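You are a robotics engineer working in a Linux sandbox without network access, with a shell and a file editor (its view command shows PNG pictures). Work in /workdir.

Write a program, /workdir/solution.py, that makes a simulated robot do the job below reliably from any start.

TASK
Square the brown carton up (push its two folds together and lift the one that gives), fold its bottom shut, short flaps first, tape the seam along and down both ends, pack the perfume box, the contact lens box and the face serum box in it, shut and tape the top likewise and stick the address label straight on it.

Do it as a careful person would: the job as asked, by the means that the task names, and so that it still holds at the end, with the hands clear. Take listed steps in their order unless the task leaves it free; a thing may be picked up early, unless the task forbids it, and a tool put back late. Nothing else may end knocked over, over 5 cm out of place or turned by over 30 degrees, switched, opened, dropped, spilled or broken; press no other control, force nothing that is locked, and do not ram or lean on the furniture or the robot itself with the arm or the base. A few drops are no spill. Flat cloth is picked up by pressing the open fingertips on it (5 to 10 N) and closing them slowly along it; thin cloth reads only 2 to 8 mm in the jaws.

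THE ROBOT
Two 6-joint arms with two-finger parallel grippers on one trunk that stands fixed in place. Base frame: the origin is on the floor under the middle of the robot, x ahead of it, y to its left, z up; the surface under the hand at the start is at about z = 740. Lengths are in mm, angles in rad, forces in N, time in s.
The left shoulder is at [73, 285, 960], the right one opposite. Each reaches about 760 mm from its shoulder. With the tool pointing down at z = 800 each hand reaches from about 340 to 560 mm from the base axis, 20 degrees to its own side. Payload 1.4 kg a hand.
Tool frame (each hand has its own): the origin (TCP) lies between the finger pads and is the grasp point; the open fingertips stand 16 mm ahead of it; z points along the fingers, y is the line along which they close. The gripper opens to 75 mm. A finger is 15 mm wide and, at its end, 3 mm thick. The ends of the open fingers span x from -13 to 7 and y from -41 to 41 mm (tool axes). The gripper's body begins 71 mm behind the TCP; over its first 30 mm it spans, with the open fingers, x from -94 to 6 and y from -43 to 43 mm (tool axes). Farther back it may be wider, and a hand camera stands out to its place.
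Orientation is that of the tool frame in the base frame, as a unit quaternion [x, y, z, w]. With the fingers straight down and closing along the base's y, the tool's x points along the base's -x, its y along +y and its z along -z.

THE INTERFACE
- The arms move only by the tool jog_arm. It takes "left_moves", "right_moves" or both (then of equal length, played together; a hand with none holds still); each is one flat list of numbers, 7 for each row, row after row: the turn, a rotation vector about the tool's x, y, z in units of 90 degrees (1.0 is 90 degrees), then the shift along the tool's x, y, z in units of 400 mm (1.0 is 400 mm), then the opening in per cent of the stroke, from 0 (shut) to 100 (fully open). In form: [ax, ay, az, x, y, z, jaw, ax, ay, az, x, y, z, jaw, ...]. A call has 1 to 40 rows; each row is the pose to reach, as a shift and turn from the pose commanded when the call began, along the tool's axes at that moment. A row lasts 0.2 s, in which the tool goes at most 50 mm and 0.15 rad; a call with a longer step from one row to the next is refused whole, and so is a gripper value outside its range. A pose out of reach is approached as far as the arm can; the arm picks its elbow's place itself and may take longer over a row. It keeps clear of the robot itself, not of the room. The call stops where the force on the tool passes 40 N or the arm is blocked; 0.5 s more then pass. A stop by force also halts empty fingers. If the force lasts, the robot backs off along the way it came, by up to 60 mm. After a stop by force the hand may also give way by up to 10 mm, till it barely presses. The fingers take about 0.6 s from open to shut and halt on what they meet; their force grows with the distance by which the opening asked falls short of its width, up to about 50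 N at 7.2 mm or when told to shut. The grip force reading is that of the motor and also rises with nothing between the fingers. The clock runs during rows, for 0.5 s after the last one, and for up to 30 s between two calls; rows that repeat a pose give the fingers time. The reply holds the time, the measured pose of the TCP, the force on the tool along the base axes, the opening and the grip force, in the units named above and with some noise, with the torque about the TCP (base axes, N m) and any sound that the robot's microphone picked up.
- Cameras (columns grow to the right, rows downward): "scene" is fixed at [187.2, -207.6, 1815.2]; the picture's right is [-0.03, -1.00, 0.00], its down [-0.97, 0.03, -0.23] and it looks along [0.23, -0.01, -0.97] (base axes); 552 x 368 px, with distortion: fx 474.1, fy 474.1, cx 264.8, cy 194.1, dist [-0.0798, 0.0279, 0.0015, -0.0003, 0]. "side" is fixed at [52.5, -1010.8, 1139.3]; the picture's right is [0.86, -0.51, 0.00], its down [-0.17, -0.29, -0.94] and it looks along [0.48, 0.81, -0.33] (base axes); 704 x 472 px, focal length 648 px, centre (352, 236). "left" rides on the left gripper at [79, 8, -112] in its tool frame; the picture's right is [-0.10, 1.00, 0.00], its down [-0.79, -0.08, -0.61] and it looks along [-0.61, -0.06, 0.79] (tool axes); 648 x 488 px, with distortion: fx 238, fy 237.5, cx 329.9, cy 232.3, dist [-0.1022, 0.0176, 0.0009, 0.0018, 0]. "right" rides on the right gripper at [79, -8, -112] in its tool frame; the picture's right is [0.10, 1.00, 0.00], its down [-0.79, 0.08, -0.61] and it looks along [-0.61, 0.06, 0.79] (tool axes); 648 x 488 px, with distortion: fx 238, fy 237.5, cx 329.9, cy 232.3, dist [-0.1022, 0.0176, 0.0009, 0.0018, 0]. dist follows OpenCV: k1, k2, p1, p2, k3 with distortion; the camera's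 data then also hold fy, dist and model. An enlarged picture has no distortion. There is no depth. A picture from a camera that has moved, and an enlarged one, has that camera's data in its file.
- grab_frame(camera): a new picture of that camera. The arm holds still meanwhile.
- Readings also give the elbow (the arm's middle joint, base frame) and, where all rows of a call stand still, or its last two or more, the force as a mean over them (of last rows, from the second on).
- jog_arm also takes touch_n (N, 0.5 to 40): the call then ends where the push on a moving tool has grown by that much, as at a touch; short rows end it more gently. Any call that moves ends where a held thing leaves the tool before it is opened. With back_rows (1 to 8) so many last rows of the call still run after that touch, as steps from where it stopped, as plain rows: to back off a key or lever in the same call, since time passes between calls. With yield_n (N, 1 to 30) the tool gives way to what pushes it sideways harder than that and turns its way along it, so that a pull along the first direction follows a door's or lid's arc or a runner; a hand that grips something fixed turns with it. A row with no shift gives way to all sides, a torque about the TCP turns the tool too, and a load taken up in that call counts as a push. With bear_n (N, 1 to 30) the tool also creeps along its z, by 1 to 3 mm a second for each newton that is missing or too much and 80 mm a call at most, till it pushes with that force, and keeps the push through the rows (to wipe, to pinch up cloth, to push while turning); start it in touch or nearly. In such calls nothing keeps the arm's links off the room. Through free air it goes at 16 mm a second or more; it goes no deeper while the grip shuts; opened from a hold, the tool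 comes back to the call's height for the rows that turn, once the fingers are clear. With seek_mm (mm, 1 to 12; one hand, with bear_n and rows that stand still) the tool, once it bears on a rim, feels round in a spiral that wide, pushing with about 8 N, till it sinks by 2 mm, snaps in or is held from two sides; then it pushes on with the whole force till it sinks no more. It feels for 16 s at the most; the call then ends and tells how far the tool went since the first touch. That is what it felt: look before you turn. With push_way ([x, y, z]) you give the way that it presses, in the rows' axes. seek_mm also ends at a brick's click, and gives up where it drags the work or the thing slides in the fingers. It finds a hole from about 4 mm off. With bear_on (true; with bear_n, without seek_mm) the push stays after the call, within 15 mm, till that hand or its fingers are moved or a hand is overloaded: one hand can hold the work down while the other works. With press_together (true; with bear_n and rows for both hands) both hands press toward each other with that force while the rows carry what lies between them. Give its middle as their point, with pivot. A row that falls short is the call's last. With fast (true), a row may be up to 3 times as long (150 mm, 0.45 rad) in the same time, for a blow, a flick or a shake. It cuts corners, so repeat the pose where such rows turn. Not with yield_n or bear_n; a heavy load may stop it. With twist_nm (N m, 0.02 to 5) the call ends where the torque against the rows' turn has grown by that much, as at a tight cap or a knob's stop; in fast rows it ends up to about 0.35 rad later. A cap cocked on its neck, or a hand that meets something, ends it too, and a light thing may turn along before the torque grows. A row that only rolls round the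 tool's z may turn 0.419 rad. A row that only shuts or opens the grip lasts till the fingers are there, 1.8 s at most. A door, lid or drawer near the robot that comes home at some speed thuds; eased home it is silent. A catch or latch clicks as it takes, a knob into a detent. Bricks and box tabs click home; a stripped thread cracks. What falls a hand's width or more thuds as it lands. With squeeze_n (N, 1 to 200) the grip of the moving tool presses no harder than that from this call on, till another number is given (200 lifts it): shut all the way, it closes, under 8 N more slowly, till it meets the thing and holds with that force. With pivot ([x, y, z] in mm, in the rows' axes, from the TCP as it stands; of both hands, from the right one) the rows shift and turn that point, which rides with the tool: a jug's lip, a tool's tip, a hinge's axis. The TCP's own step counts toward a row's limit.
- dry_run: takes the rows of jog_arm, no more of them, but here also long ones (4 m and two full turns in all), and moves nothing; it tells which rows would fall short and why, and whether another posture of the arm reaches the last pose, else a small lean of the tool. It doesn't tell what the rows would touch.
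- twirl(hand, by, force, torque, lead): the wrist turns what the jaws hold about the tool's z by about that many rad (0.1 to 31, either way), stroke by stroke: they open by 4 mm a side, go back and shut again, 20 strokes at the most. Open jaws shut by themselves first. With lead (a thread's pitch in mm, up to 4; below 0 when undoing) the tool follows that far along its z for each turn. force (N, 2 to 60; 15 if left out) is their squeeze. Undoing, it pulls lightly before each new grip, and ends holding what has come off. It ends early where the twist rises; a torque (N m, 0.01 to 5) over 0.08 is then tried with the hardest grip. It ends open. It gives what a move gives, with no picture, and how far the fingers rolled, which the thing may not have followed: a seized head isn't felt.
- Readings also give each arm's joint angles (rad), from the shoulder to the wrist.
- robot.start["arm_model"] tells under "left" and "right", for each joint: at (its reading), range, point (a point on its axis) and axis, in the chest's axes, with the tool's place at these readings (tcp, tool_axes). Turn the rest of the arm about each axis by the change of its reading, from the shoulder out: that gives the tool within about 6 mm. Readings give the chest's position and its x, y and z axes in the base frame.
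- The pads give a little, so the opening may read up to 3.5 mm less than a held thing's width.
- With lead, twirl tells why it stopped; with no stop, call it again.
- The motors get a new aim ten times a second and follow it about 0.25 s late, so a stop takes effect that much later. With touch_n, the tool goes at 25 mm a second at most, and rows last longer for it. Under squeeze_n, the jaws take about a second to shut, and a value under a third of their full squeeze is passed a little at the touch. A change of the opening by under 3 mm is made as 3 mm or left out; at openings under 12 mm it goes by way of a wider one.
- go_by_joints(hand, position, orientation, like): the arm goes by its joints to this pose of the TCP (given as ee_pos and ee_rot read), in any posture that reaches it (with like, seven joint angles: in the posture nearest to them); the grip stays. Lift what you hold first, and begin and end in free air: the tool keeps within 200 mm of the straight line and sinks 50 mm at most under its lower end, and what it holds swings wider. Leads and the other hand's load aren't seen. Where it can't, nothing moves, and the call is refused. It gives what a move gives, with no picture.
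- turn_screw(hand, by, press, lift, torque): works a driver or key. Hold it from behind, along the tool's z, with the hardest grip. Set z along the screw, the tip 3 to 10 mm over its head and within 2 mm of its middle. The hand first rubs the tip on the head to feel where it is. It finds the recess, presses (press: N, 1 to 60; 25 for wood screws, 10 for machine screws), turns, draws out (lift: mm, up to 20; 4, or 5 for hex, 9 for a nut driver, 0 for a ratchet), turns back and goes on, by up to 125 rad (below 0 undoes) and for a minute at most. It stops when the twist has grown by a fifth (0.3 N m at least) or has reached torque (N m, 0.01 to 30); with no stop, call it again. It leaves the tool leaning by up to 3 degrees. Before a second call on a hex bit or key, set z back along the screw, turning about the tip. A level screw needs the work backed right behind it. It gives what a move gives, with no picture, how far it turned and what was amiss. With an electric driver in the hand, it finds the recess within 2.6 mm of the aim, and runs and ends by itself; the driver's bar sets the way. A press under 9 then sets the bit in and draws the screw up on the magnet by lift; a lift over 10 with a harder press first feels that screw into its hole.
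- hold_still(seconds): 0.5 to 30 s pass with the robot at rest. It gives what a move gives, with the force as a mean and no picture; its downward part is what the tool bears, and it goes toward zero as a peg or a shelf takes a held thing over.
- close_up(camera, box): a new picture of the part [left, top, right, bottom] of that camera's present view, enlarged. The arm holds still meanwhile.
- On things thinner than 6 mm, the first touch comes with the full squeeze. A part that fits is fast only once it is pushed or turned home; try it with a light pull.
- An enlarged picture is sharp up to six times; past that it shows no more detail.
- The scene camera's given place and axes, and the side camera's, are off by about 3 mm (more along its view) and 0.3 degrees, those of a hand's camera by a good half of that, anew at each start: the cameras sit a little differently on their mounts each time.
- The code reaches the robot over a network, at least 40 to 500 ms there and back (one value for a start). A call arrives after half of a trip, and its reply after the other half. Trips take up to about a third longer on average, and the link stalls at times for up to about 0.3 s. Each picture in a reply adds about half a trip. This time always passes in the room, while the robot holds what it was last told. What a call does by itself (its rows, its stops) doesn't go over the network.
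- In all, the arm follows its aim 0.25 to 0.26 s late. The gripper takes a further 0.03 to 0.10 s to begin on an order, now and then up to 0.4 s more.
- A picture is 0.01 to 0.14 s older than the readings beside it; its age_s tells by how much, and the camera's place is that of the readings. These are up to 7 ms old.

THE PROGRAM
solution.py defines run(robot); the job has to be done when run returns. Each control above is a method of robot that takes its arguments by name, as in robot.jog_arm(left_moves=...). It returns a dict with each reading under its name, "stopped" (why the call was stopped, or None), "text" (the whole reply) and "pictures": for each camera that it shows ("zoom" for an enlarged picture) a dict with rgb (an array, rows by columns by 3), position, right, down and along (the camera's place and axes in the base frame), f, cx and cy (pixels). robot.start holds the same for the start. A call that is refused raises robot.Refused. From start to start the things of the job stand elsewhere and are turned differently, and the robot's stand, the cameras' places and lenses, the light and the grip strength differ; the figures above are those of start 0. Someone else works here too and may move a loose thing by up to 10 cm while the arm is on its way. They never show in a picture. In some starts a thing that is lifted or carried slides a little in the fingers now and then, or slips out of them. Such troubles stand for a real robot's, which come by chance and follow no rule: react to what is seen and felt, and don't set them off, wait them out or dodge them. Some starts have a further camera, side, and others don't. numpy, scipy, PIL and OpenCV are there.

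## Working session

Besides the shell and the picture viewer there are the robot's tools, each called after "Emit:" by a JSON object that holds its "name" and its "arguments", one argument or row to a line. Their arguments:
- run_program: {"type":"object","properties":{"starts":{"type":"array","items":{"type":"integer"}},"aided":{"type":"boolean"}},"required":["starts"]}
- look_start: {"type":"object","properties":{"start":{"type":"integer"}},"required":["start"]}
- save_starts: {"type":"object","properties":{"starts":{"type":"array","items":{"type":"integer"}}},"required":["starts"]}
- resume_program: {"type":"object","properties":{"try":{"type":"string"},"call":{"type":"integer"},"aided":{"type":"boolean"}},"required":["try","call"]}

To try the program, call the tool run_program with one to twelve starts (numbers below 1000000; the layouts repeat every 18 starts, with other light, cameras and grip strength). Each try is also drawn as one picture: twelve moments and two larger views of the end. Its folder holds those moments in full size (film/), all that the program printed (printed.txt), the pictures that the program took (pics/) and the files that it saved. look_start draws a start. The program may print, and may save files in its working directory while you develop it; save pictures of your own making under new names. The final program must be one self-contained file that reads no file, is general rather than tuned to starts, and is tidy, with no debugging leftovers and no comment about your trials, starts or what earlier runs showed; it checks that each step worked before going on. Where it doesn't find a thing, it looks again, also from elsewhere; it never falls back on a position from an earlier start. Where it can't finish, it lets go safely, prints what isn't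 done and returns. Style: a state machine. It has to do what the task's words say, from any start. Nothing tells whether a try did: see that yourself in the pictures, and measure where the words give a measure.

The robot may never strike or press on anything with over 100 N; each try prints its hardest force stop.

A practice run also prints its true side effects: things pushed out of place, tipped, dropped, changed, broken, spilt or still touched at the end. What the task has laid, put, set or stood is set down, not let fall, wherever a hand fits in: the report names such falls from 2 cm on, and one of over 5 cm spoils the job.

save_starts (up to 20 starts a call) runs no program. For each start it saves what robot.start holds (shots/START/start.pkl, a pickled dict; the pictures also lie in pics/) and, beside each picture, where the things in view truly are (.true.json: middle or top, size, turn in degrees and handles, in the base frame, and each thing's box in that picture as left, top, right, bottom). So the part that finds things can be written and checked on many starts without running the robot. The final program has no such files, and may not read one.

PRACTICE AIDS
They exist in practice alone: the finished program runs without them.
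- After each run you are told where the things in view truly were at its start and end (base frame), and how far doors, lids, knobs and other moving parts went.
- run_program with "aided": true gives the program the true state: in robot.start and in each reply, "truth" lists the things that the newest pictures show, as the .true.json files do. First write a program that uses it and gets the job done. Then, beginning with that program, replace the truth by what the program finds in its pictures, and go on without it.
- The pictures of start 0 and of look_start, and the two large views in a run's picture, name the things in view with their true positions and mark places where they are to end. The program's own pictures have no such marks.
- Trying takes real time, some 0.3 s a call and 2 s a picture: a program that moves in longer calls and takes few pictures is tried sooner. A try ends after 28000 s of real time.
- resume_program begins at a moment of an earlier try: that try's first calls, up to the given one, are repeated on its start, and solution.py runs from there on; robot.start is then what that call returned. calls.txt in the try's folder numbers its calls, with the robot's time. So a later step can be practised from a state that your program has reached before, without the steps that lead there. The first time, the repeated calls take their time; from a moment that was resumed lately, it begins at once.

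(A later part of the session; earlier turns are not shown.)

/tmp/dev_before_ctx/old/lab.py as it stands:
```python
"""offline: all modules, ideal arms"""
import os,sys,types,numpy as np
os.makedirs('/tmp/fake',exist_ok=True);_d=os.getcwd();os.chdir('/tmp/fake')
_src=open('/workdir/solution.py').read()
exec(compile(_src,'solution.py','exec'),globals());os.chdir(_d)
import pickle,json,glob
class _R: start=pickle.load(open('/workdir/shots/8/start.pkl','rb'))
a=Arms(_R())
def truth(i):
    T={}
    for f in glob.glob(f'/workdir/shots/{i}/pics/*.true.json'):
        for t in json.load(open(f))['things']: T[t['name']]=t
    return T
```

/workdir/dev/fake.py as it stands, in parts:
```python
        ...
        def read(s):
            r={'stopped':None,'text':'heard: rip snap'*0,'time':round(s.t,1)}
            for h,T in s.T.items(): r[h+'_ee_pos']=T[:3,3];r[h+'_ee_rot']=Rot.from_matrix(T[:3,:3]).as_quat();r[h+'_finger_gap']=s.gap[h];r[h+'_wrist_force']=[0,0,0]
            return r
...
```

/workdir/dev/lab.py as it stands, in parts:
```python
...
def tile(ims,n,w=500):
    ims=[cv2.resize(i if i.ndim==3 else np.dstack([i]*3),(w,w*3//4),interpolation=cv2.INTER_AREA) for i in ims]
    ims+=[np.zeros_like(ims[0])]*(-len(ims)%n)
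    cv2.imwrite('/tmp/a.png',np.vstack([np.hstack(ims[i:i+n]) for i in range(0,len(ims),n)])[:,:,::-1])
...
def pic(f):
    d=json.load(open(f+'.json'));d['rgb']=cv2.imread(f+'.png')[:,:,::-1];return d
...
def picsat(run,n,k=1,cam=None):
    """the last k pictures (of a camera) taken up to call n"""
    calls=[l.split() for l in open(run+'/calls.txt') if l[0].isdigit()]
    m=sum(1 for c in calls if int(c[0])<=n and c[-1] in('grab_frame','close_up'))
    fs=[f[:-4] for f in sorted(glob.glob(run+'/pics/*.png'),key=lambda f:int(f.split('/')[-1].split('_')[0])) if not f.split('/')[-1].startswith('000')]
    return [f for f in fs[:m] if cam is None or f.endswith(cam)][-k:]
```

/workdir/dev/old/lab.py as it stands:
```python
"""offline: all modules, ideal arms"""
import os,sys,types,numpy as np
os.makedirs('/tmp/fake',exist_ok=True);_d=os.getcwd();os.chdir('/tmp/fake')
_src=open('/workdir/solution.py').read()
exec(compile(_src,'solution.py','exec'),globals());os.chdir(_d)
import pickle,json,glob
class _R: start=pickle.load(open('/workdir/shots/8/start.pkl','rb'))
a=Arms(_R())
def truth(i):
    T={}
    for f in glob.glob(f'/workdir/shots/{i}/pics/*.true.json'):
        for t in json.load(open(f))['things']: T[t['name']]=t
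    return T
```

```bash
cd /workdir; cat dev/label.py; sed -n 95,215p dev/arms.py; tail -75 runs/101_start6020/calls.txt | head -42 | tr '\n' ';'; ls runs/101_start6020/pics | grep png | tail -40 | tr '\n' ' '
```

```text
# ---------------------------------------------------------------- the address label

BITE, DABS = 14.0, (40, 10, -18, -42)
# The pinch's way down, as (back, height), on which the drooping end touches first and then stays.
LAYING = ((-27, 90), (-27, 62), (-17, 48), (-9, 34), (-4, 20), (-2, 10), (-2, 5))
HANGING_LABEL = np.array([(x, 0, z, 22) for x in (-15, 15) for z in (35, 60, 85)], float)


def pinching_label(L, pitch, flip, back=0, up=0):
    """The fingers over and under the label's end, pointing down by pitch."""
    R = frame(L[:3, 0] * np.cos(pitch * DEG) - Z * np.sin(pitch * DEG), flip * L[:3, 1])
    return placed(R, apply(L, (BITE - LABEL_HALF[0] - back, 0, up)))


def label_place(K, hand):
    """Where the label belongs: along the seam, on the near flap, its pinched end toward the hand."""
    return pose(frame(Z, -SIDE[hand] * K.left), K.middle - 36 * K.far + HALF[1] * Z)


def smoothing_posture(arms, L, hand, K, boxes, others, span):
    """Fingertips on the label; at(x, height)."""
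    own = SIDE[hand] * K.left

    def at(option, x, up=0):
        lean, pitch, flip = option
        R = rot(K.left, -pitch * DEG) @ leaning(own, lean, flip * own)
        return placed(R, apply(L, (x, 0, up)), (5 if flip > 0 else -8, 0, 16))

    return choose(arms, hand, at, choices((35, 25, 45, 15), (0,), (1, -1)),
                  lambda at: [(at(x, up), boxes, []) for x in span for up in (30, 0)], 40, 12, others)


def label_posture(arms, L, K, hand, boxes):
    """The pinch that peels the label off its feeder and lays it on the carton; at(label, back, height)."""
    P = label_place(K, hand)

    def at(option, label, back=0, up=0):
        return pinching_label(label, *option, back, up)

    def steps(at):
        return ([(at(L, *stop), boxes + K.panels(), [feeder_box(L)]) for stop in ((45, 0), (0, 0), (0, 120))]
                + [(at(P, *stop), boxes + [feeder_box(L)], K.panels()) for stop in (LAYING[0], LAYING[-1], (40, 10))])

    return choose(arms, hand, at, choices((30, 38, 22), (1, -1)), steps, 26, 6)


def labelling_spare(arms, L, K, hand, boxes):
    pinch, P = label_posture(arms, L, K, hand, boxes), label_place(K, hand)
    if pinch.spare < -10:
        return pinch.spare
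    others = arms.balls(hand, pinch.at(P, *LAYING[-1]), 0)
    return min(pinch.spare - 1, smoothing_posture(arms, P, OTHER[hand], K, boxes + [feeder_box(L)], others, DABS[:2]).spare - 4,
               smoothing_posture(arms, P, OTHER[hand], K, boxes + [feeder_box(L)], None, DABS[2:]).spare - 4)


def peel(arms, eyes, hand, at, L, boxes, deeper):
    """Pinches the label's free end and lifts it off its feeder."""
    arms.grip(hand, 26, squeeze_n=200)
    arms.travel(hand, at(L, 45), boxes, keep=12)
    for back in (28, 12):
        arms.move(hand, at(L, back), speed=40)
        seen = guess_label(eyes.look("scene"))
        if seen is not None and apart(seen, L)[0] > 20:
            raise Trouble("the label isn't where it was")
    arms.settle({hand: at(L, 12)})
    # The fingers bend the label's end up as they shut, so the hand goes with it.
    with suppress(Stopped):
        for step, opening in (((11 + deeper, 0, 0), 12), ((4, 0, 6), 0)):
            arms.shift(hand, L[:3, :3] @ step, speed=40)
            arms.grip(hand, opening)
            note("pinch", arms.miss(hand, at(L)), arms.force(hand), arms.gap(hand))
    arms.grip(hand, 0)
    arms.move(hand, at(L, 0, 45), speed=30)
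    arms.move(hand, at(L, 0, 120), speed=60)
    view = eyes.look(hand)
    keep(view, "held"); note("feeder bare", shows(view, view.grey < 0.42, face(L, -10, 44, -22, 22, 0)))
    if shows(view, view.grey < 0.42, face(L, -10, 44, -22, 22, 0))[0] < 0.5 and arms.gap(hand) < 0.15:
        raise Trouble("the label has stayed on its feeder")
    arms.load[hand] = HANGING_LABEL


def lay_label(arms, hand, at, K, boxes):
    """Lays the pinched label down; the other hand presses it on, before and after the pinch lets go."""
    P, other, around = label_place(K, hand), OTHER[hand], boxes + K.panels()
    way = [at(P, *stop) for stop in LAYING]
    arms.travel(hand, way[0], around, keep=20)
    arms.settle({hand: way[0]})
    arms.load[hand], trim = None, arms.aim(hand) @ inv(way[0])
    arms.move(hand, *[trim @ T for T in way[1:]], speed=30)

    def dab(on, x, stay=False):
        arms.move(other, on(x, 12), on(x, 1), speed=40)
        touch_down(arms, {other: on(x)}, 7)
        if not stay:
            arms.move(other, on(x, 1), on(x, 12), speed=40)

    on = need(smoothing_posture(arms, P, other, K, boxes, arms.balls(hand), DABS[:2]), "press the label on")
    arms.grip(other, 36)
    arms.travel(other, on(DABS[0], 30), around, keep=12, guarded=False)
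    dab(on, DABS[0])
    dab(on, DABS[1], stay=True)
    arms.shift(hand, 4 * Z, jaws={hand: 16})
    arms.rest()
    arms.shift(hand, -40 * P[:3, 0], speed=30)
    arms.shift(hand, 50 * Z)
    arms.travel(hand, PARK[hand], around, guarded=False)
    arms.move(other, on(DABS[1], 1), on(DABS[1], 30), speed=40)
    on = need(smoothing_posture(arms, P, other, K, boxes, None, DABS[2:]), "press the label on")
    arms.travel(other, on(DABS[2], 30), around, keep=12, guarded=False)
    for x in DABS[2:]:
        dab(on, x)
    arms.move(other, on(DABS[-1], 40))


def label_slant(view, K, hand):
    """By how many degrees the label on the carton is askew, or None if the picture shows none there."""
    (a, b), P = LABEL_HALF, label_place(K, hand)
    solid = cv2.morphologyEx(view.grey - view.tint(BROWN), cv2.MORPH_CLOSE, np.ones((7, 7), np.uint8))
    L, share = fit_label(view, P, solid, ((-a, -b), (a, -b), (a, b), (-a, b), (-a, -b)))
    note("label on", difference(P, L)[3:], share); keep(view, "label")
    return apart(P, L)[1] / DEG if share > 0.4 else None
    def rest(self, seconds=0.5):
        self.reading = self.robot.hold_still(seconds=seconds)

    def play(self, paths, jaws=None, **options):
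        """Plays true poses as rows."""
        self.jaw.update(jaws or {})
        count = max(map(len, paths.values()))
        raws = {}
        for hand, path in paths.items():
            solved = [self.solve(hand, T) for T in path]
            if min(margin for _, margin in solved) < min(0, self.solve(hand, self.aim(hand))[1] - 0.01):
                raise Trouble(f"the {hand} hand can't reach that far")
            raws[hand] = [chain(hand, q)[0] for q, _ in solved]
            raws[hand] += raws[hand][-1:] * (count - len(path))
        for first in range(0, count, 40):
            rows = {}
            for hand, path in raws.items():
                steps = [inv(self.sent[hand]) @ T for T in path[first:first + 40]]
                rows[hand + "_moves"] = [float(v) for D in steps
                                         for v in (*rotvec(D[:3, :3]) / (np.pi / 2), *D[:3, 3] / 400, self.jaw[hand])]
            self.reading = self.robot.jog_arm(**rows, **options)
            self.heard += "".join(line for line in self.reading["text"].split("\n") if "heard" in line)
            self.sent.update({hand: path[:first + 40][-1] for hand, path in raws.items()})
            if self.reading["stopped"]:
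                self.sent = {h: self.raw(h) for h in HANDS}
                self.adrift.clear()
                why = self.reading["stopped"]
                self.load.update({h: None for h in HANDS if "left the tool" in why and f"({h} hand)" in why})
                raise Stopped(why.split(";")[0])
            if "out of reach" in self.reading["text"]:
                self.adrift.update(raws)
                lost = [h for h in raws if apart(self.sent[h], self.raw(h))[0] > 20]
                self.sent.update({h: self.raw(h) for h in lost})
                if lost:
                    raise Trouble("an arm fell short of its way")

    def regain(self, hand):
        """After a row that fell short the robot's aim isn't known; in free air this gives it a known one."""
        for T in (self.sent[hand], self.raw(hand)):
            if hand in self.adrift:
                with suppress(self.robot.Refused):
                    self.reading = self.robot.go_by_joints(
                        hand=hand, position=T[:3, 3].tolist(), orientation=Rot.from_matrix(T[:3, :3]).as_quat().tolist(),
                        like=list(self.reading[hand + "_joint angles"]))
                    self.sent[hand] = T
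                    self.adrift.discard(hand)

    def follow(self, ways, speed=150.0, spin=0.5, jaws=None, **options):
        """Takes each hand from its aim through its poses, all in step, setting off and arriving gently."""
        count = max(map(len, ways.values()))
        ways = {h: [self.aim(h)] + list(w) + list(w[-1:]) * (count - len(w)) for h, w in ways.items()}
        times = [0.0]
        for i in range(count):
            need = 1e-4
            for hand, way in ways.items():
                far, turn = apart(way[i], way[i + 1])
                swing = np.abs(self.solve(hand, way[i])[0] - self.solve(hand, way[i + 1])[0]).max()
                need = max(need, far / min(speed, 220), turn / min(spin, 0.65), swing / 0.8)
            times.append(times[-1] + need)
        rows = int(np.ceil(times[-1] / 0.2)) + (1 if times[-1] > 0.4 else 0)
        pace = np.ones(rows)
        pace[[0, -1]] = 0.5
        moments = np.interp(np.cumsum(pace) / pace.sum() * times[-1], times, np.arange(count + 1))
        legs = np.minimum(moments.astype(int), count - 1)
        paths = {h: [blend(w[i], w[i + 1], m - i) for i, m in zip(legs, moments)] for h, w in ways.items()}
        self.play(paths, jaws, **options)

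    def move(self, hand, *way, **options):
        self.follow({hand: way}, **options)

    def shift(self, hand, by, **options):
        self.move(hand, shifted(self.aim(hand), np.asarray(by, float)), **options)

    def lower(self, hand, poses, speed=70.0):
        """Takes the hand down pose by pose. Tells whether it got there, or has come to bear on something and gone no farther."""
        free = self.miss(hand)[2]
        for T in poses:
            self.move(hand, T, speed=speed)
            if self.miss(hand)[2] > free + 6:
                return False
        return True

    def back_off(self, hand, way=None):
        """Draws the hand back from where it stands, as far as it can: along its fingers unless a way is given, else upward."""
        T = self.at(hand)
        room = min(self.own_room(hand, T, self.balls(hand, T)), 10) - 1

        def free(P):
            return self.solve(hand, P)[1] > 0.01 and self.own_room(hand, P, self.balls(hand, P)) > room

        ways = (-T[:3, 2] if way is None else way, unit(Z - T[:3, 2]), Z)
        stops = max((list(takewhile(free, [shifted(T, d * w) for d in (0, 15, 30, 45, 60)])) for w in ways), key=len)
        if apart(T, PARK[hand])[0] > 60:
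            with suppress(Trouble):
                self.move(hand, self.aim(hand), *stops, speed=60)

    def grip(self, hand, opening, **options):
        """Opens or shuts the fingers to so many mm."""
        self.play({hand: [self.aim(hand)]}, {hand: float(np.clip(opening / STROKE * 100, 0, 100))}, **options)

    def settle(self, goals, within=0.6, tries=3):
        """Trims the aims till the hands are read at their goals."""
        for _ in range(tries):
            off = {h: T for h, T in goals.items()
                   if apart(T, self.at(h))[0] > within or apart(T, self.at(h))[1] > within / 100}
            if not off:
                return
            if max(np.linalg.norm(self.miss(h)) for h in off) > 20:
                raise Trouble("a hand is held up by something")
            self.follow({h: [T @ inv(self.at(h)) @ self.aim(h)] for h, T in off.items()})

    def levers(self, hand, T, on_tool):
        """Joint torques (N mm) for each newton along the base axes at a point of the tool."""
        _, points, axes = chain(hand, self.solve(hand, T)[0] + self.fix[hand][:6])
        return np.cross(axes, apply(T, on_tool) - self.fix[hand][6:] - points)

    def exerting(self, hand, T, *pushes):
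        """The aim at which the soft arm stands at T while it exerts these (point of the tool, force)."""
        torque = sum(self.levers(hand, T, point) @ force for point, force in pushes)
        return self.forward(hand, self.solve(hand, T)[0] + torque / STIFFNESS)

843 1591.0 s grab_frame;844 1598.6 s jog_arm;845 1599.9 s jog_arm;846 1600.8 s jog_arm;847 1601.0 s close_up;848 1601.9 s grab_frame;849 1602.9 s close_up;850 1603.2 s grab_frame;851 1604.6 s jog_arm;852 1611.8 s jog_arm;853 1612.0 s grab_frame;854 1619.3 s jog_arm;855 1620.6 s jog_arm;856 1624.0 s jog_arm;857 1624.2 s grab_frame;858 1627.7 s jog_arm;859 1628.9 s jog_arm;860 1636.1 s jog_arm;861 1636.3 s grab_frame;862 1643.6 s jog_arm;863 1644.8 s jog_arm;864 1652.4 s jog_arm;865 1652.7 s grab_frame;866 1660.4 s jog_arm;867 1661.6 s jog_arm;868 1662.5 s jog_arm;869 1662.8 s close_up;870 1663.7 s grab_frame;871 1664.7 s close_up;872 1665.0 s grab_frame;873 1666.4 s jog_arm;874 1673.5 s jog_arm;875 1673.8 s grab_frame;876 1681.0 s jog_arm;877 1682.3 s jog_arm;878 1685.8 s jog_arm;879 1686.0 s grab_frame;880 1689.4 s jog_arm;881 1690.7 s jog_arm;882 1697.8 s jog_arm;883 1698.1 s grab_frame;884 1705.3 s jog_arm;863_scene.png 866_left.png 870_right.png 874_right.png 878_left.png 882_zoom.png 883_scene.png 884_zoom.png 885_scene.png 888_left.png 892_right.png 896_right.png 900_left.png 904_zoom.png 905_scene.png 906_zoom.png 907_scene.png 910_left.png 914_right.png 918_right.png 922_left.png 926_zoom.png 927_scene.png 928_zoom.png 929_scene.png 932_left.png 936_right.png 940_right.png 944_left.png 948_zoom.png 949_scene.png 950_zoom.png 951_scene.png 954_left.png 958_right.png 962_right.png 966_left.png 970_zoom.png 971_scene.png 972_zoom.png 
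```

```bash
cd /workdir; sed -n 778,806p runs/101_start6020/calls.txt | tr '\n' ';'; cat > /tmp/v.py <<'E'
exec(open('/workdir/dev/lab.py').read())
fs=picsat('runs/101_start6020',808,9);print(fs)
tile([pic(f)['rgb'] for f in fs],3,520)
E
python3 /tmp/v.py
```

```text
778 1437.1 s grab_frame;779 1438.4 s jog_arm;780 1442.2 s jog_arm;781 1442.4 s grab_frame;782 1446.3 s jog_arm;783 1451.4 s jog_arm;784 1451.6 s grab_frame;785 1452.3 s close_up;786 1453.8 s jog_arm;787 1458.0 s jog_arm;788 1458.2 s close_up;789 1460.2 s jog_arm;790 1460.3 s grab_frame;791 1462.3 s jog_arm;792 1462.5 s grab_frame;793 1463.8 s jog_arm;794 1464.7 s jog_arm;795 1465.8 s jog_arm;796 1466.9 s jog_arm;797 1467.8 s jog_arm;798 1468.8 s jog_arm;799 1469.8 s jog_arm;800 1471.9 s jog_arm;801 1472.9 s jog_arm;802 1476.8 s jog_arm;803 1477.1 s close_up;804 1478.1 s grab_frame;805 1479.1 s close_up;806 1479.4 s grab_frame;['runs/101_start6020/pics/841_scene', 'runs/101_start6020/pics/842_zoom', 'runs/101_start6020/pics/845_zoom', 'runs/101_start6020/pics/847_scene', 'runs/101_start6020/pics/849_scene', 'runs/101_start6020/pics/860_zoom', 'runs/101_start6020/pics/861_scene', 'runs/101_start6020/pics/862_zoom', 'runs/101_start6020/pics/863_scene']
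```

View /tmp/a.png

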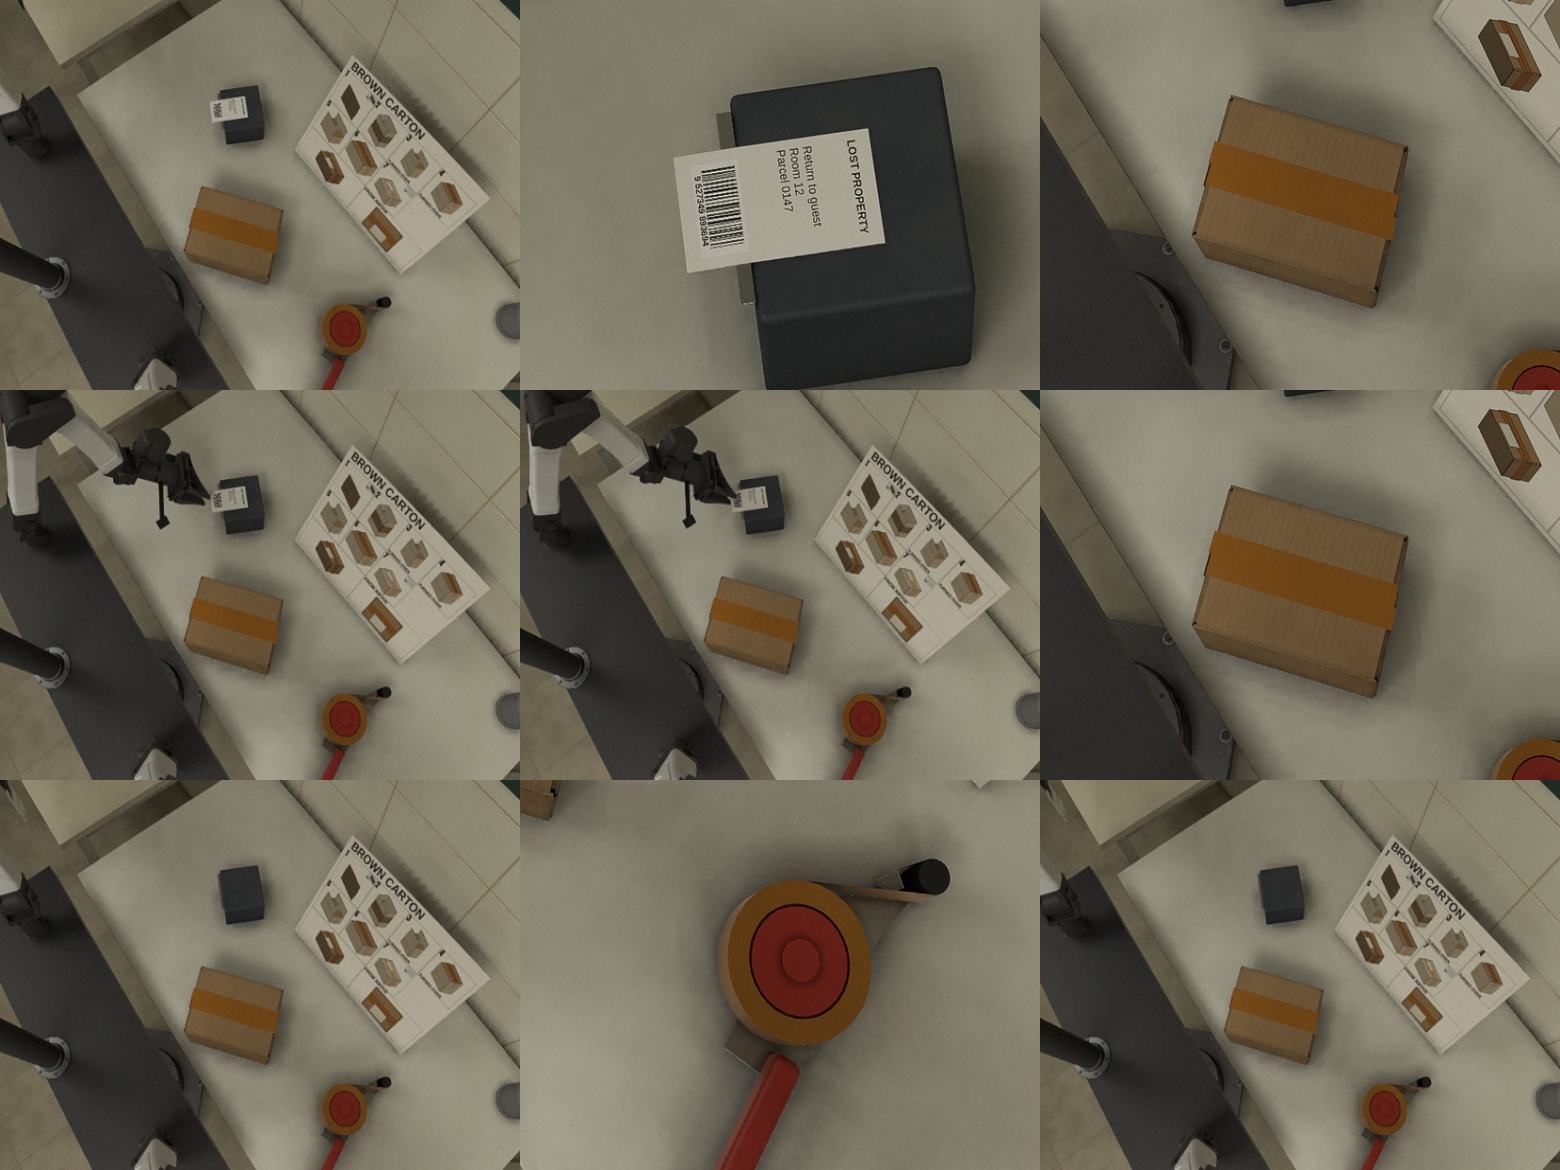

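```bash
cd /workdir; grep -h -E "pinch|feeder bare" runs/097_*/log.txt runs/09[0-6]_*/log.txt | cut -c1-110 | paste - - - | sed 's/  \. //g' | head -50; cat dev/rig.py | head -90
```

```text
pinch left 2.6 [1.3 0.7 0.3]	pinch right 2.6 [-0.9 -0.3 -0.5]	pinch left 2.6 [1.4 2.4 1.5]
pinch left 2.6 [-0.7  1.7  0.6]	pinch left 3.0 [2.4 0.  1.1]	pinch right 3.0 [ 0.2 -0.7  0. ]
pinch left 3.0 [0.8 0.6 2.4]	pinch left 2.6 [1.2 1.4 1.5]	pinch [-0.1 -0.9  0.3] [-2.3 -0.8  2.5] 11.9
pinch [ 8.6  3.7 15.1] [-4.6 -2.9  3.7] 0.3	feeder bare [1. 1.]	pinch left 2.8 [-0.8 -0.5  0.6]
pinch right 2.8 [-0.   0.3  0.1]	pinch left 2.6 [-0.3 -0.8 -0.7]	pinch left 2.8 [-0.2  1.7  0.9]
pinch left 2.8 [-0.8  1.1 -0.5]	pinch right 2.8 [-1.1 -0.  -0.1]	pinch left 2.8 [ 0.1 -0.2 -1.1]
pinch left 2.8 [-0.8  0.4 -0. ]	pinch [-0.9 -2.1  1. ] [-7.   5.9  2.1] 12.0	pinch [4.  1.1 9.4] [ 3.1 -2.9 -0.9] 0.3
feeder bare [1. 1.]	pinch left 2.8 [ 1.1  0.4 -1.6]	pinch right 2.8 [-1.6  1.1 -0.9]
pinch left 2.8 [ 1.  -0.2  0.7]	pinch left 2.8 [-0.2  1.   0.1]	pinch left 2.8 [-0.4  0.5 -0.3]
pinch right 2.8 [-1.1 -0.9 -0.9]	pinch left 2.9 [ 1.9 -0.1  0. ]	pinch left 2.8 [ 0.5 -0.4  0.4]
pinch [-0.7  0.6 -1.6] [-5.5  4.   1.6] 12.0	pinch [ 2.8  2.5 12.2] [-3.8 -3.2  3.7] 0.2	feeder bare [1. 1.]
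pinch left 2.8 [0.7 0.2 1.1]	pinch right 2.8 [-0.   1.9 -0.7]	pinch left 2.8 [-0.3 -0.7  0.8]
pinch left 2.8 [-0.1  1.   0.5]	pinch left 3.0 [-0.6 -0.   1. ]	pinch right 3.0 [ 1.3 -1.1 -0.2]
pinch left 2.8 [-0.3  0.1  0.6]	pinch left 2.8 [-0.2 -0.9  2.8]	pinch [-1.9  0.  -1.1] [-1.5  0.7 -1.6] 12.2
pinch [ 6.5 -0.8 12.6] [-5.  -0.8  3.7] 0.2	feeder bare [1. 1.]	pinch left 3.0 [-0.6  0.6 -0.9]
pinch right 3.0 [0.6 0.3 0.8]	pinch left 2.7 [1.  0.7 0.4]	pinch left 2.7 [0.9 1.7 0.3]
pinch left 3.0 [ 0.1  1.  -0.7]	pinch right 3.0 [-1.1 -0.1 -0.4]	pinch left 2.7 [-0.5  0.8 -1.1]
pinch left 2.7 [0.9 0.9 0.4]	pinch [-2.5 -0.1 -0.9] [-3.3  1.9  2. ] 12.2	pinch [ 6.   0.3 13.1] [-4.1 -0.3  2.5] 0.3
feeder bare [1. 1.]	pinch left 2.7 [-0.4 -0.6  0.7]	pinch right 2.7 [-0.   1.   0.1]
pinch left 2.7 [-0.   0.1  0.3]	pinch left 2.7 [0.3 0.  1.1]	pinch left 2.7 [-0.3  1.6 -0.1]
pinch right 2.7 [-0.2 -0.9 -1. ]	pinch left 2.9 [ 0.1  0.3 -0.1]	pinch left 2.7 [0.9 0.3 1.1]
pinch [-5.1  0.6 -3.5] [-6.5  3.1  2.1] 12.2	pinch [4.9 0.4 8.7] [-2.5 -0.1  2.2] 0.2	feeder bare [1. 1.]
pinch left 2.7 [-0.9  0.2 -1.4]	pinch right 2.7 [ 0.4 -0.2  1.2]	pinch left 2.7 [ 0.4  2.5 -0.3]
pinch left 2.7 [0.1 1.1 1.2]	pinch left 3.1 [-0.4  0.3  1.5]	pinch right 3.1 [-0.5  0.5  1.4]
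pinch left 2.7 [0.4 0.2 1. ]	pinch left 2.7 [-1.1  1.9  1.8]	pinch [-2.2 -0.9 -1.2] [-2.8  3.8  2. ] 11.9
pinch [ 3.3  0.2 12.8] [-5.5 -0.3  4.4] 0.3	feeder bare [1. 1.]	pinch left 2.6 [ 0.7 -1.2  1.2]
pinch right 2.6 [1.2 0.5 0.4]	pinch left 2.6 [ 0.6 -0.3  0.1]	pinch left 2.6 [ 0.4 -0.8  0.1]
pinch left 3.0 [2.4 0.4 0.2]	pinch right 3.0 [ 1.1 -0.1  0.8]	pinch left 2.6 [1.5 0.7 0.5]
pinch left 2.6 [1.9 0.5 1.1]	pinch [-0.7 -0.6  2. ] [-1.6  0.6  1.1] 11.6	pinch [ 5.5 -0.4 13.3] [-4.2 -0.2  3.3] 0.0
feeder bare [1. 1.]	pinch left 2.9 [ 0.2 -0.3 -0.7]	pinch right 2.9 [ 0.8 -0.   0.4]
pinch left 2.9 [ 0.9 -0.5 -0.2]	pinch left 2.9 [ 0.5 -0.2 -0.7]	pinch left 2.9 [-0.5 -1.6  0.3]
pinch right 2.9 [0.8 0.6 0.6]	pinch left 2.9 [ 0.9 -1.7  0.6]	pinch left 2.6 [ 0.9 -1.8  0.9]
pinch [-0.4 -0.5  0.4] [-3.2  2.5  1.6] 11.7	pinch [ 4.4  0.9 12. ] [-4.7 -0.9  4. ] 0.3	feeder bare [1. 1.]
pinch left 2.8 [0.4 0.2 0.7]	pinch right 2.8 [-0.7 -0.1  1. ]	pinch left 2.8 [ 0.6 -0.2  1.3]
pinch left 2.8 [ 0.1 -0.2  0.6]	pinch left 2.8 [0.5 1.4 2.7]	pinch right 2.8 [-0.1 -0.2  0.1]
pinch left 2.8 [0.8 1.1 2.8]	pinch left 2.8 [0.8 0.5 2.2]	pinch [-1.1  0.2 -0.3] [-1.1  0.3  1.6] 12.0
pinch [ 4.3  2.1 13.3] [-6.5 -1.1  4.1] 0.2	feeder bare [1. 1.]	pinch left 2.8 [0.1 0.2 0.5]
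pinch right 2.8 [ 0.9 -0.3 -0.3]	pinch left 2.7 [1.  0.2 1.4]	pinch left 2.8 [0.1 0.5 1.3]
pinch left 2.9 [ 0.8 -0.3  0.1]	pinch right 2.9 [0.1 0.9 0.2]	pinch left 2.8 [ 0.9 -1.   1.2]
pinch left 2.7 [1.7 1.  1.4]	pinch [-1.2  0.1 -0.2] [-4.2  3.5  1.7] 12.3	pinch [ 4.2  2.1 11.7] [-4.3 -2.8  3.4] 0.2
feeder bare [1. 1.]	pinch left 2.7 [-0.4  0.4 -0.9]	pinch right 2.7 [0.8 0.  0.4]
pinch left 2.7 [ 0.7  0.6 -0.8]	pinch left 2.7 [0.7 0.5 0.7]	pinch left 3.0 [-0.6  0.2 -0.8]
pinch right 3.0 [-0.4 -1.8  0.5]	pinch left 2.7 [ 0.3  0.3 -0.5]	pinch left 2.7 [0.5 0.2 0.7]
pinch [-2.3  0.5 -0.9] [-0.8  0.4  1.6] 11.7	pinch [ 5.2 -2.1 10.4] [-2.6  1.4  1.7] 0.0	feeder bare [1. 1.]
pinch left 2.7 [ 0.4  0.6 -1.1]	pinch right 2.7 [-0.8  0.7 -0.3]	pinch left 3.0 [ 0.1  0.6 -0.9]
pinch left 3.0 [-0.1  1.  -0.7]	pinch left 3.0 [ 1.7  0.2 -1.5]	pinch right 3.0 [ 1.5 -0.3  0.1]
pinch left 3.0 [ 2.6  0.6 -1.1]	pinch left 3.0 [ 0.7  0.8 -0.6]	pinch [-0.4 -1.2  0.7] [-2.6 -0.5  2.2] 11.9
pinch [ 8.2  3.  14.7] [-3.1 -1.8  4.1] 0.3	feeder bare [1. 1.]	pinch left 2.7 [0.6 0.4 0.9]
pinch right 2.7 [0.1 1.5 0.2]	pinch left 2.7 [-0.1  0.5  1.6]	pinch left 2.7 [0.8 1.6 0.4]
pinch left 2.7 [-1.1  0.7  0.4]	pinch right 2.7 [0.6 1.8 0.1]	pinch left 2.7 [-0.3  1.1 -0.2]

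# ---- development only
import pickle, time, os, glob, sys, types, traceback
np.set_printoptions(precision=1,suppress=True,linewidth=200)
_m=types.ModuleType("sol");sys.modules["sol"]=_m
for _c in(View,Carton): setattr(_m,_c.__name__,_c);_c.__module__="sol"
_log=open('log.txt','w')
def log(*a): print(*a,file=_log,flush=True)
def note(*a): log('  .',*[round(float(x),2 if abs(x)<1.01 else 1) if isinstance(x,(float,np.floating)) else np.array(x) if isinstance(x,tuple) else x for x in a])
class Spy:
    def __init__(s,r): s.r=r;s.n=0;s.start=r.start;s.truth=r.start.get('truth',[]);s.Refused=r.Refused;s.t=0
    def __getattr__(s,k):
        def f(**kw):
            s.n+=1
            r=getattr(s.r,k)(**kw)
            if r.get('truth'): s.truth=r['truth']
            s.t=r.get('time',s.t)
            if k in('jog_arm','hold_still','go_by_joints'):
                for l in r['text'].split('\n'):
                    if l.strip() and not l.startswith(('hardest press','stops so far','left_','right_','time','chest','left joints','right joints')): log(f'  .{l[7:]}' if l.startswith('heard') else f'   TEXT[{s.n}] {l[:200]}')
            return r
        return f
_k=[0]
def keep(view,name):
    _k[0]+=1
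    im=(view.rgb if hasattr(view,'rgb') else view)[:,:,::-1].copy();cv2.putText(im,f'{_k[0]} {name}',(5,22),0,.7,(0,255,255),2)
    cv2.imwrite(f'v{_k[0]:03d}_{name}.png',im)
def describe(K): return f"{K.middle[0]:.0f} {K.middle[1]:.0f} {'L' if K.lying else 'SU'[K.upper==LID]} yaw {K.yaw:.0f} skew {K.skew/DEG:.0f} {np.round(K.flaps[K.upper]/DEG).astype(int)}"
def drawn(v,K):
    im=v.rgb.copy()
    for T,half in K.panels()[4:]:
        for p in v.project(apply(T,RIM[::3]*half)): cv2.circle(im,(int(p[0]+.5),int(p[1]+.5)),1,(0,255,0),-1)
    return im
STATES='find_flat calibrate survey clear_table lay_ready square stand_up fold_shorts fold_longs tape check_tape turn_over pack peel_label stick_label tidy'.split()
class Dev(Job):
    def __init__(s,robot,stop=None,resume=None):
        s.stop,s.first=stop,'find_flat'
        if not resume:
            super().__init__(Spy(robot));s.side=View(robot.start['pictures']['side']) if 'side' in robot.start['pictures'] else None;return
        d=pickle.load(open(glob.glob(f'/workdir/runs/{resume[0]}/*_{resume[1]}.ck')[0],'rb'));r=Spy(robot);r.n=d['n']
        s.__dict__.update(d['j']);g=d['j'].get('gun_places',0);g!=0 and s.__dict__.update(gun_home=g[0] if g else None,gun_taken=None);s.__dict__.setdefault('brought',None);s.robot=r;s.stop,s.first=stop,d['state'];s.taped=dict.fromkeys(s.taped,True)
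        s.arms=Arms.__new__(Arms);s.arms.__dict__.update(d['a']);s.arms.__dict__.setdefault('failures',Counter());s.arms.robot=r;'edges' in d['j'] and s.__dict__.update(front=None if s.edges is None else s.edges[0]);s.faults=Trouble,robot.Refused,ValueError,IndexError,cv2.error;s.arms.guard=s.guard if s.front is not None else None
        s.eyes=Eyes.__new__(Eyes);s.eyes.__dict__.update(d['e']);s.eyes.__dict__.setdefault('backdrop',np.zeros(s.eyes.lens['scene'].size[::-1],np.float32));s.eyes.white=s.eyes.white['scene'] if isinstance(s.eyes.white,dict) else s.eyes.white;s.eyes.robot=r;s.eyes.arms=s.arms
    def ck(s,name):
        cut=lambda o:{k:v for k,v in o.__dict__.items() if k not in('robot','arms','eyes','guard','faults')}
        if not s.label_held: pickle.dump(dict(a=cut(s.arms),e=cut(s.eyes),j=cut(s),n=s.robot.n,state=name),open(f'{name}_{s.robot.n}.ck','wb'))
    def run(s):
        state=getattr(s,s.first);n=-1
        while state:
            name=state.__name__
            if s.robot.n!=n: s.ck(name);log(f'{name} n={s.robot.n} t={s.robot.t:.0f} cpu={time.process_time():.0f}')
            n=s.robot.n
            if name==s.stop: s.ck(name);return
            try: state=state()
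            except s.faults as t:
                log('!!',name,t,[f.name for f in traceback.extract_tb(t.__traceback__)][2:],s.robot.n);s.counts['shots']+=1;s.counts['shots']<3 and s.shot('trouble');state=None if s.stop else s.recover(state,t)
        log('END',s.robot.t,s.undone());s.shot('end')
    def let_go(s,*a):
        try: super().let_go(*a)
        except Exception as t: log('!! let_go',t,[f.name for f in traceback.extract_tb(t.__traceback__)][2:],s.robot.n);raise
    def look_anew(s,state):
        try: return super().look_anew(state)
        except Exception as t: log('!! look_anew',t,[f.name for f in traceback.extract_tb(t.__traceback__)][2:],s.robot.n);raise
    def shot(s,tag):
        p=s.K.middle if s.K else vec(400,-100,760);keep(s.eyes.zoom(p,260),tag)
        if s.side:
            c=s.side.project(p);k=200*s.side.f[0]/np.linalg.norm(s.side.T[:3,3]-p);w,h=s.side.size
            keep(s.robot.close_up(camera='side',box=[int(x) for x in(max(0,c[0]-k*1.5),max(0,c[1]-k),min(w,c[0]+k*1.5),min(h,c[1]+k))])['pictures']['zoom']['rgb'],tag)
    def see(s,*a,**k):
        S=super().see(*a,**k);keep(drawn(S.view,s.K),'see');pickle.dump(((S.view.rgb,S.view.f,S.view.c,S.view.T,S.view.white),s.K),open(f'see{_k[0]:03d}.pkl','wb'))
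        T={t['name'].replace('brown carton','c'):t for t in s.robot.truth}
        if T: log('    true',' '.join(sorted(f"{''.join(w[0] for w in k.split()[1:3])}={t['now']:.0f}" for k,t in T.items() if 'now' in t)))
        return S
SNAP=None
def film(J,cams=('scene',)):
    global SNAP
    def f(hand,tag,M=None):
        a=J.arms;note(tag,a.at(hand)[:3,3],'miss',a.miss(hand),'F',a.force(hand),a.gap(hand))
        for c in cams: keep(J.eyes.zoom(J.K.middle,230) if c=='scene' else J.eyes.look(hand if c=='own' else c),tag)
        if M: versus(J,M)
    SNAP=f;return J
def versus(J,M):
    N=('front','right','back','left');names=['brown carton']+[f'brown carton {n} wall' for n in N[1:]]+[f'brown carton {n} {w} flap' for w in('bottom','top') for n in N]
    T={t['name']:t for t in J.robot.truth}
    log('     ',*[f"{''.join(w[0] for w in k.split()[2:4]) or 'fw'}{np.round(np.array(T[k]['centre'])-b[0][:3,3]).astype(int)}" for b,k in zip(M.panels(),names) if k in T])
def which(robot,*cands):
    def t(run,n): return next(float(l.split()[1]) for l in open(f'/workdir/runs/{run}/calls.txt') if l.split()[0]==str(n))
    return min(cands,key=lambda c:abs(t(*c)-robot.start['time']))
```

```bash
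cd /workdir; python3 verify.py 101_; tail -92 runs/101_start6026/calls.txt | head -70 | awk '{printf "%s %s %s; ",$1,$2,substr($4,1,4)}'
```

```text
875 1439.5 clos; 876 1441.0 jog_; 877 1446.3 jog_; 878 1446.4 clos; 879 1448.0 jog_; 880 1448.1 grab; 881 1449.8 jog_; 882 1449.9 grab; 883 1451.1 jog_; 884 1451.9 jog_; 885 1452.6 jog_; 886 1453.6 jog_; 887 1454.6 jog_; 888 1455.4 jog_; 889 1456.3 jog_; 890 1457.1 jog_; 891 1459.3 jog_; 892 1461.5 jog_; 893 1461.5 grab; 894 1464.9 jog_; 895 1465.0 clos; 896 1466.0 jog_; 897 1466.8 jog_; 898 1470.8 jog_; 899 1471.3 jog_; 900 1472.7 jog_; 901 1479.9 jog_; 902 1480.0 clos; 903 1480.7 grab; 904 1481.5 clos; 905 1488.3 jog_; 906 1488.4 clos; 907 1489.4 jog_; 908 1490.2 jog_; 909 1490.9 jog_; 910 1494.9 jog_; 911 1496.1 jog_; 912 1499.1 jog_; 913 1500.7 jog_; 914 1501.7 jog_; 915 1502.5 jog_; 916 1503.8 jog_; 917 1505.8 jog_; 918 1506.8 jog_; 919 1507.6 jog_; 920 1508.3 jog_; 921 1509.6 jog_; 922 1510.7 hold; 923 1512.9 jog_; 924 1513.8 jog_; 925 1520.5 jog_; 926 1522.3 jog_; 927 1523.2 jog_; 928 1524.8 jog_; 929 1525.8 jog_; 930 1526.6 jog_; 931 1528.0 jog_; 932 1529.7 jog_; 933 1530.7 jog_; 934 1531.5 jog_; 935 1532.3 jog_; 936 1533.7 jog_; 937 1534.4 jog_; 938 1537.8 jog_; 939 1537.9 clos; 940 1538.7 clos; 941 1538.8 grab; 942 1539.6 clos; 943 1540.7 jog_; 944 1544.4 jog_; 
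```

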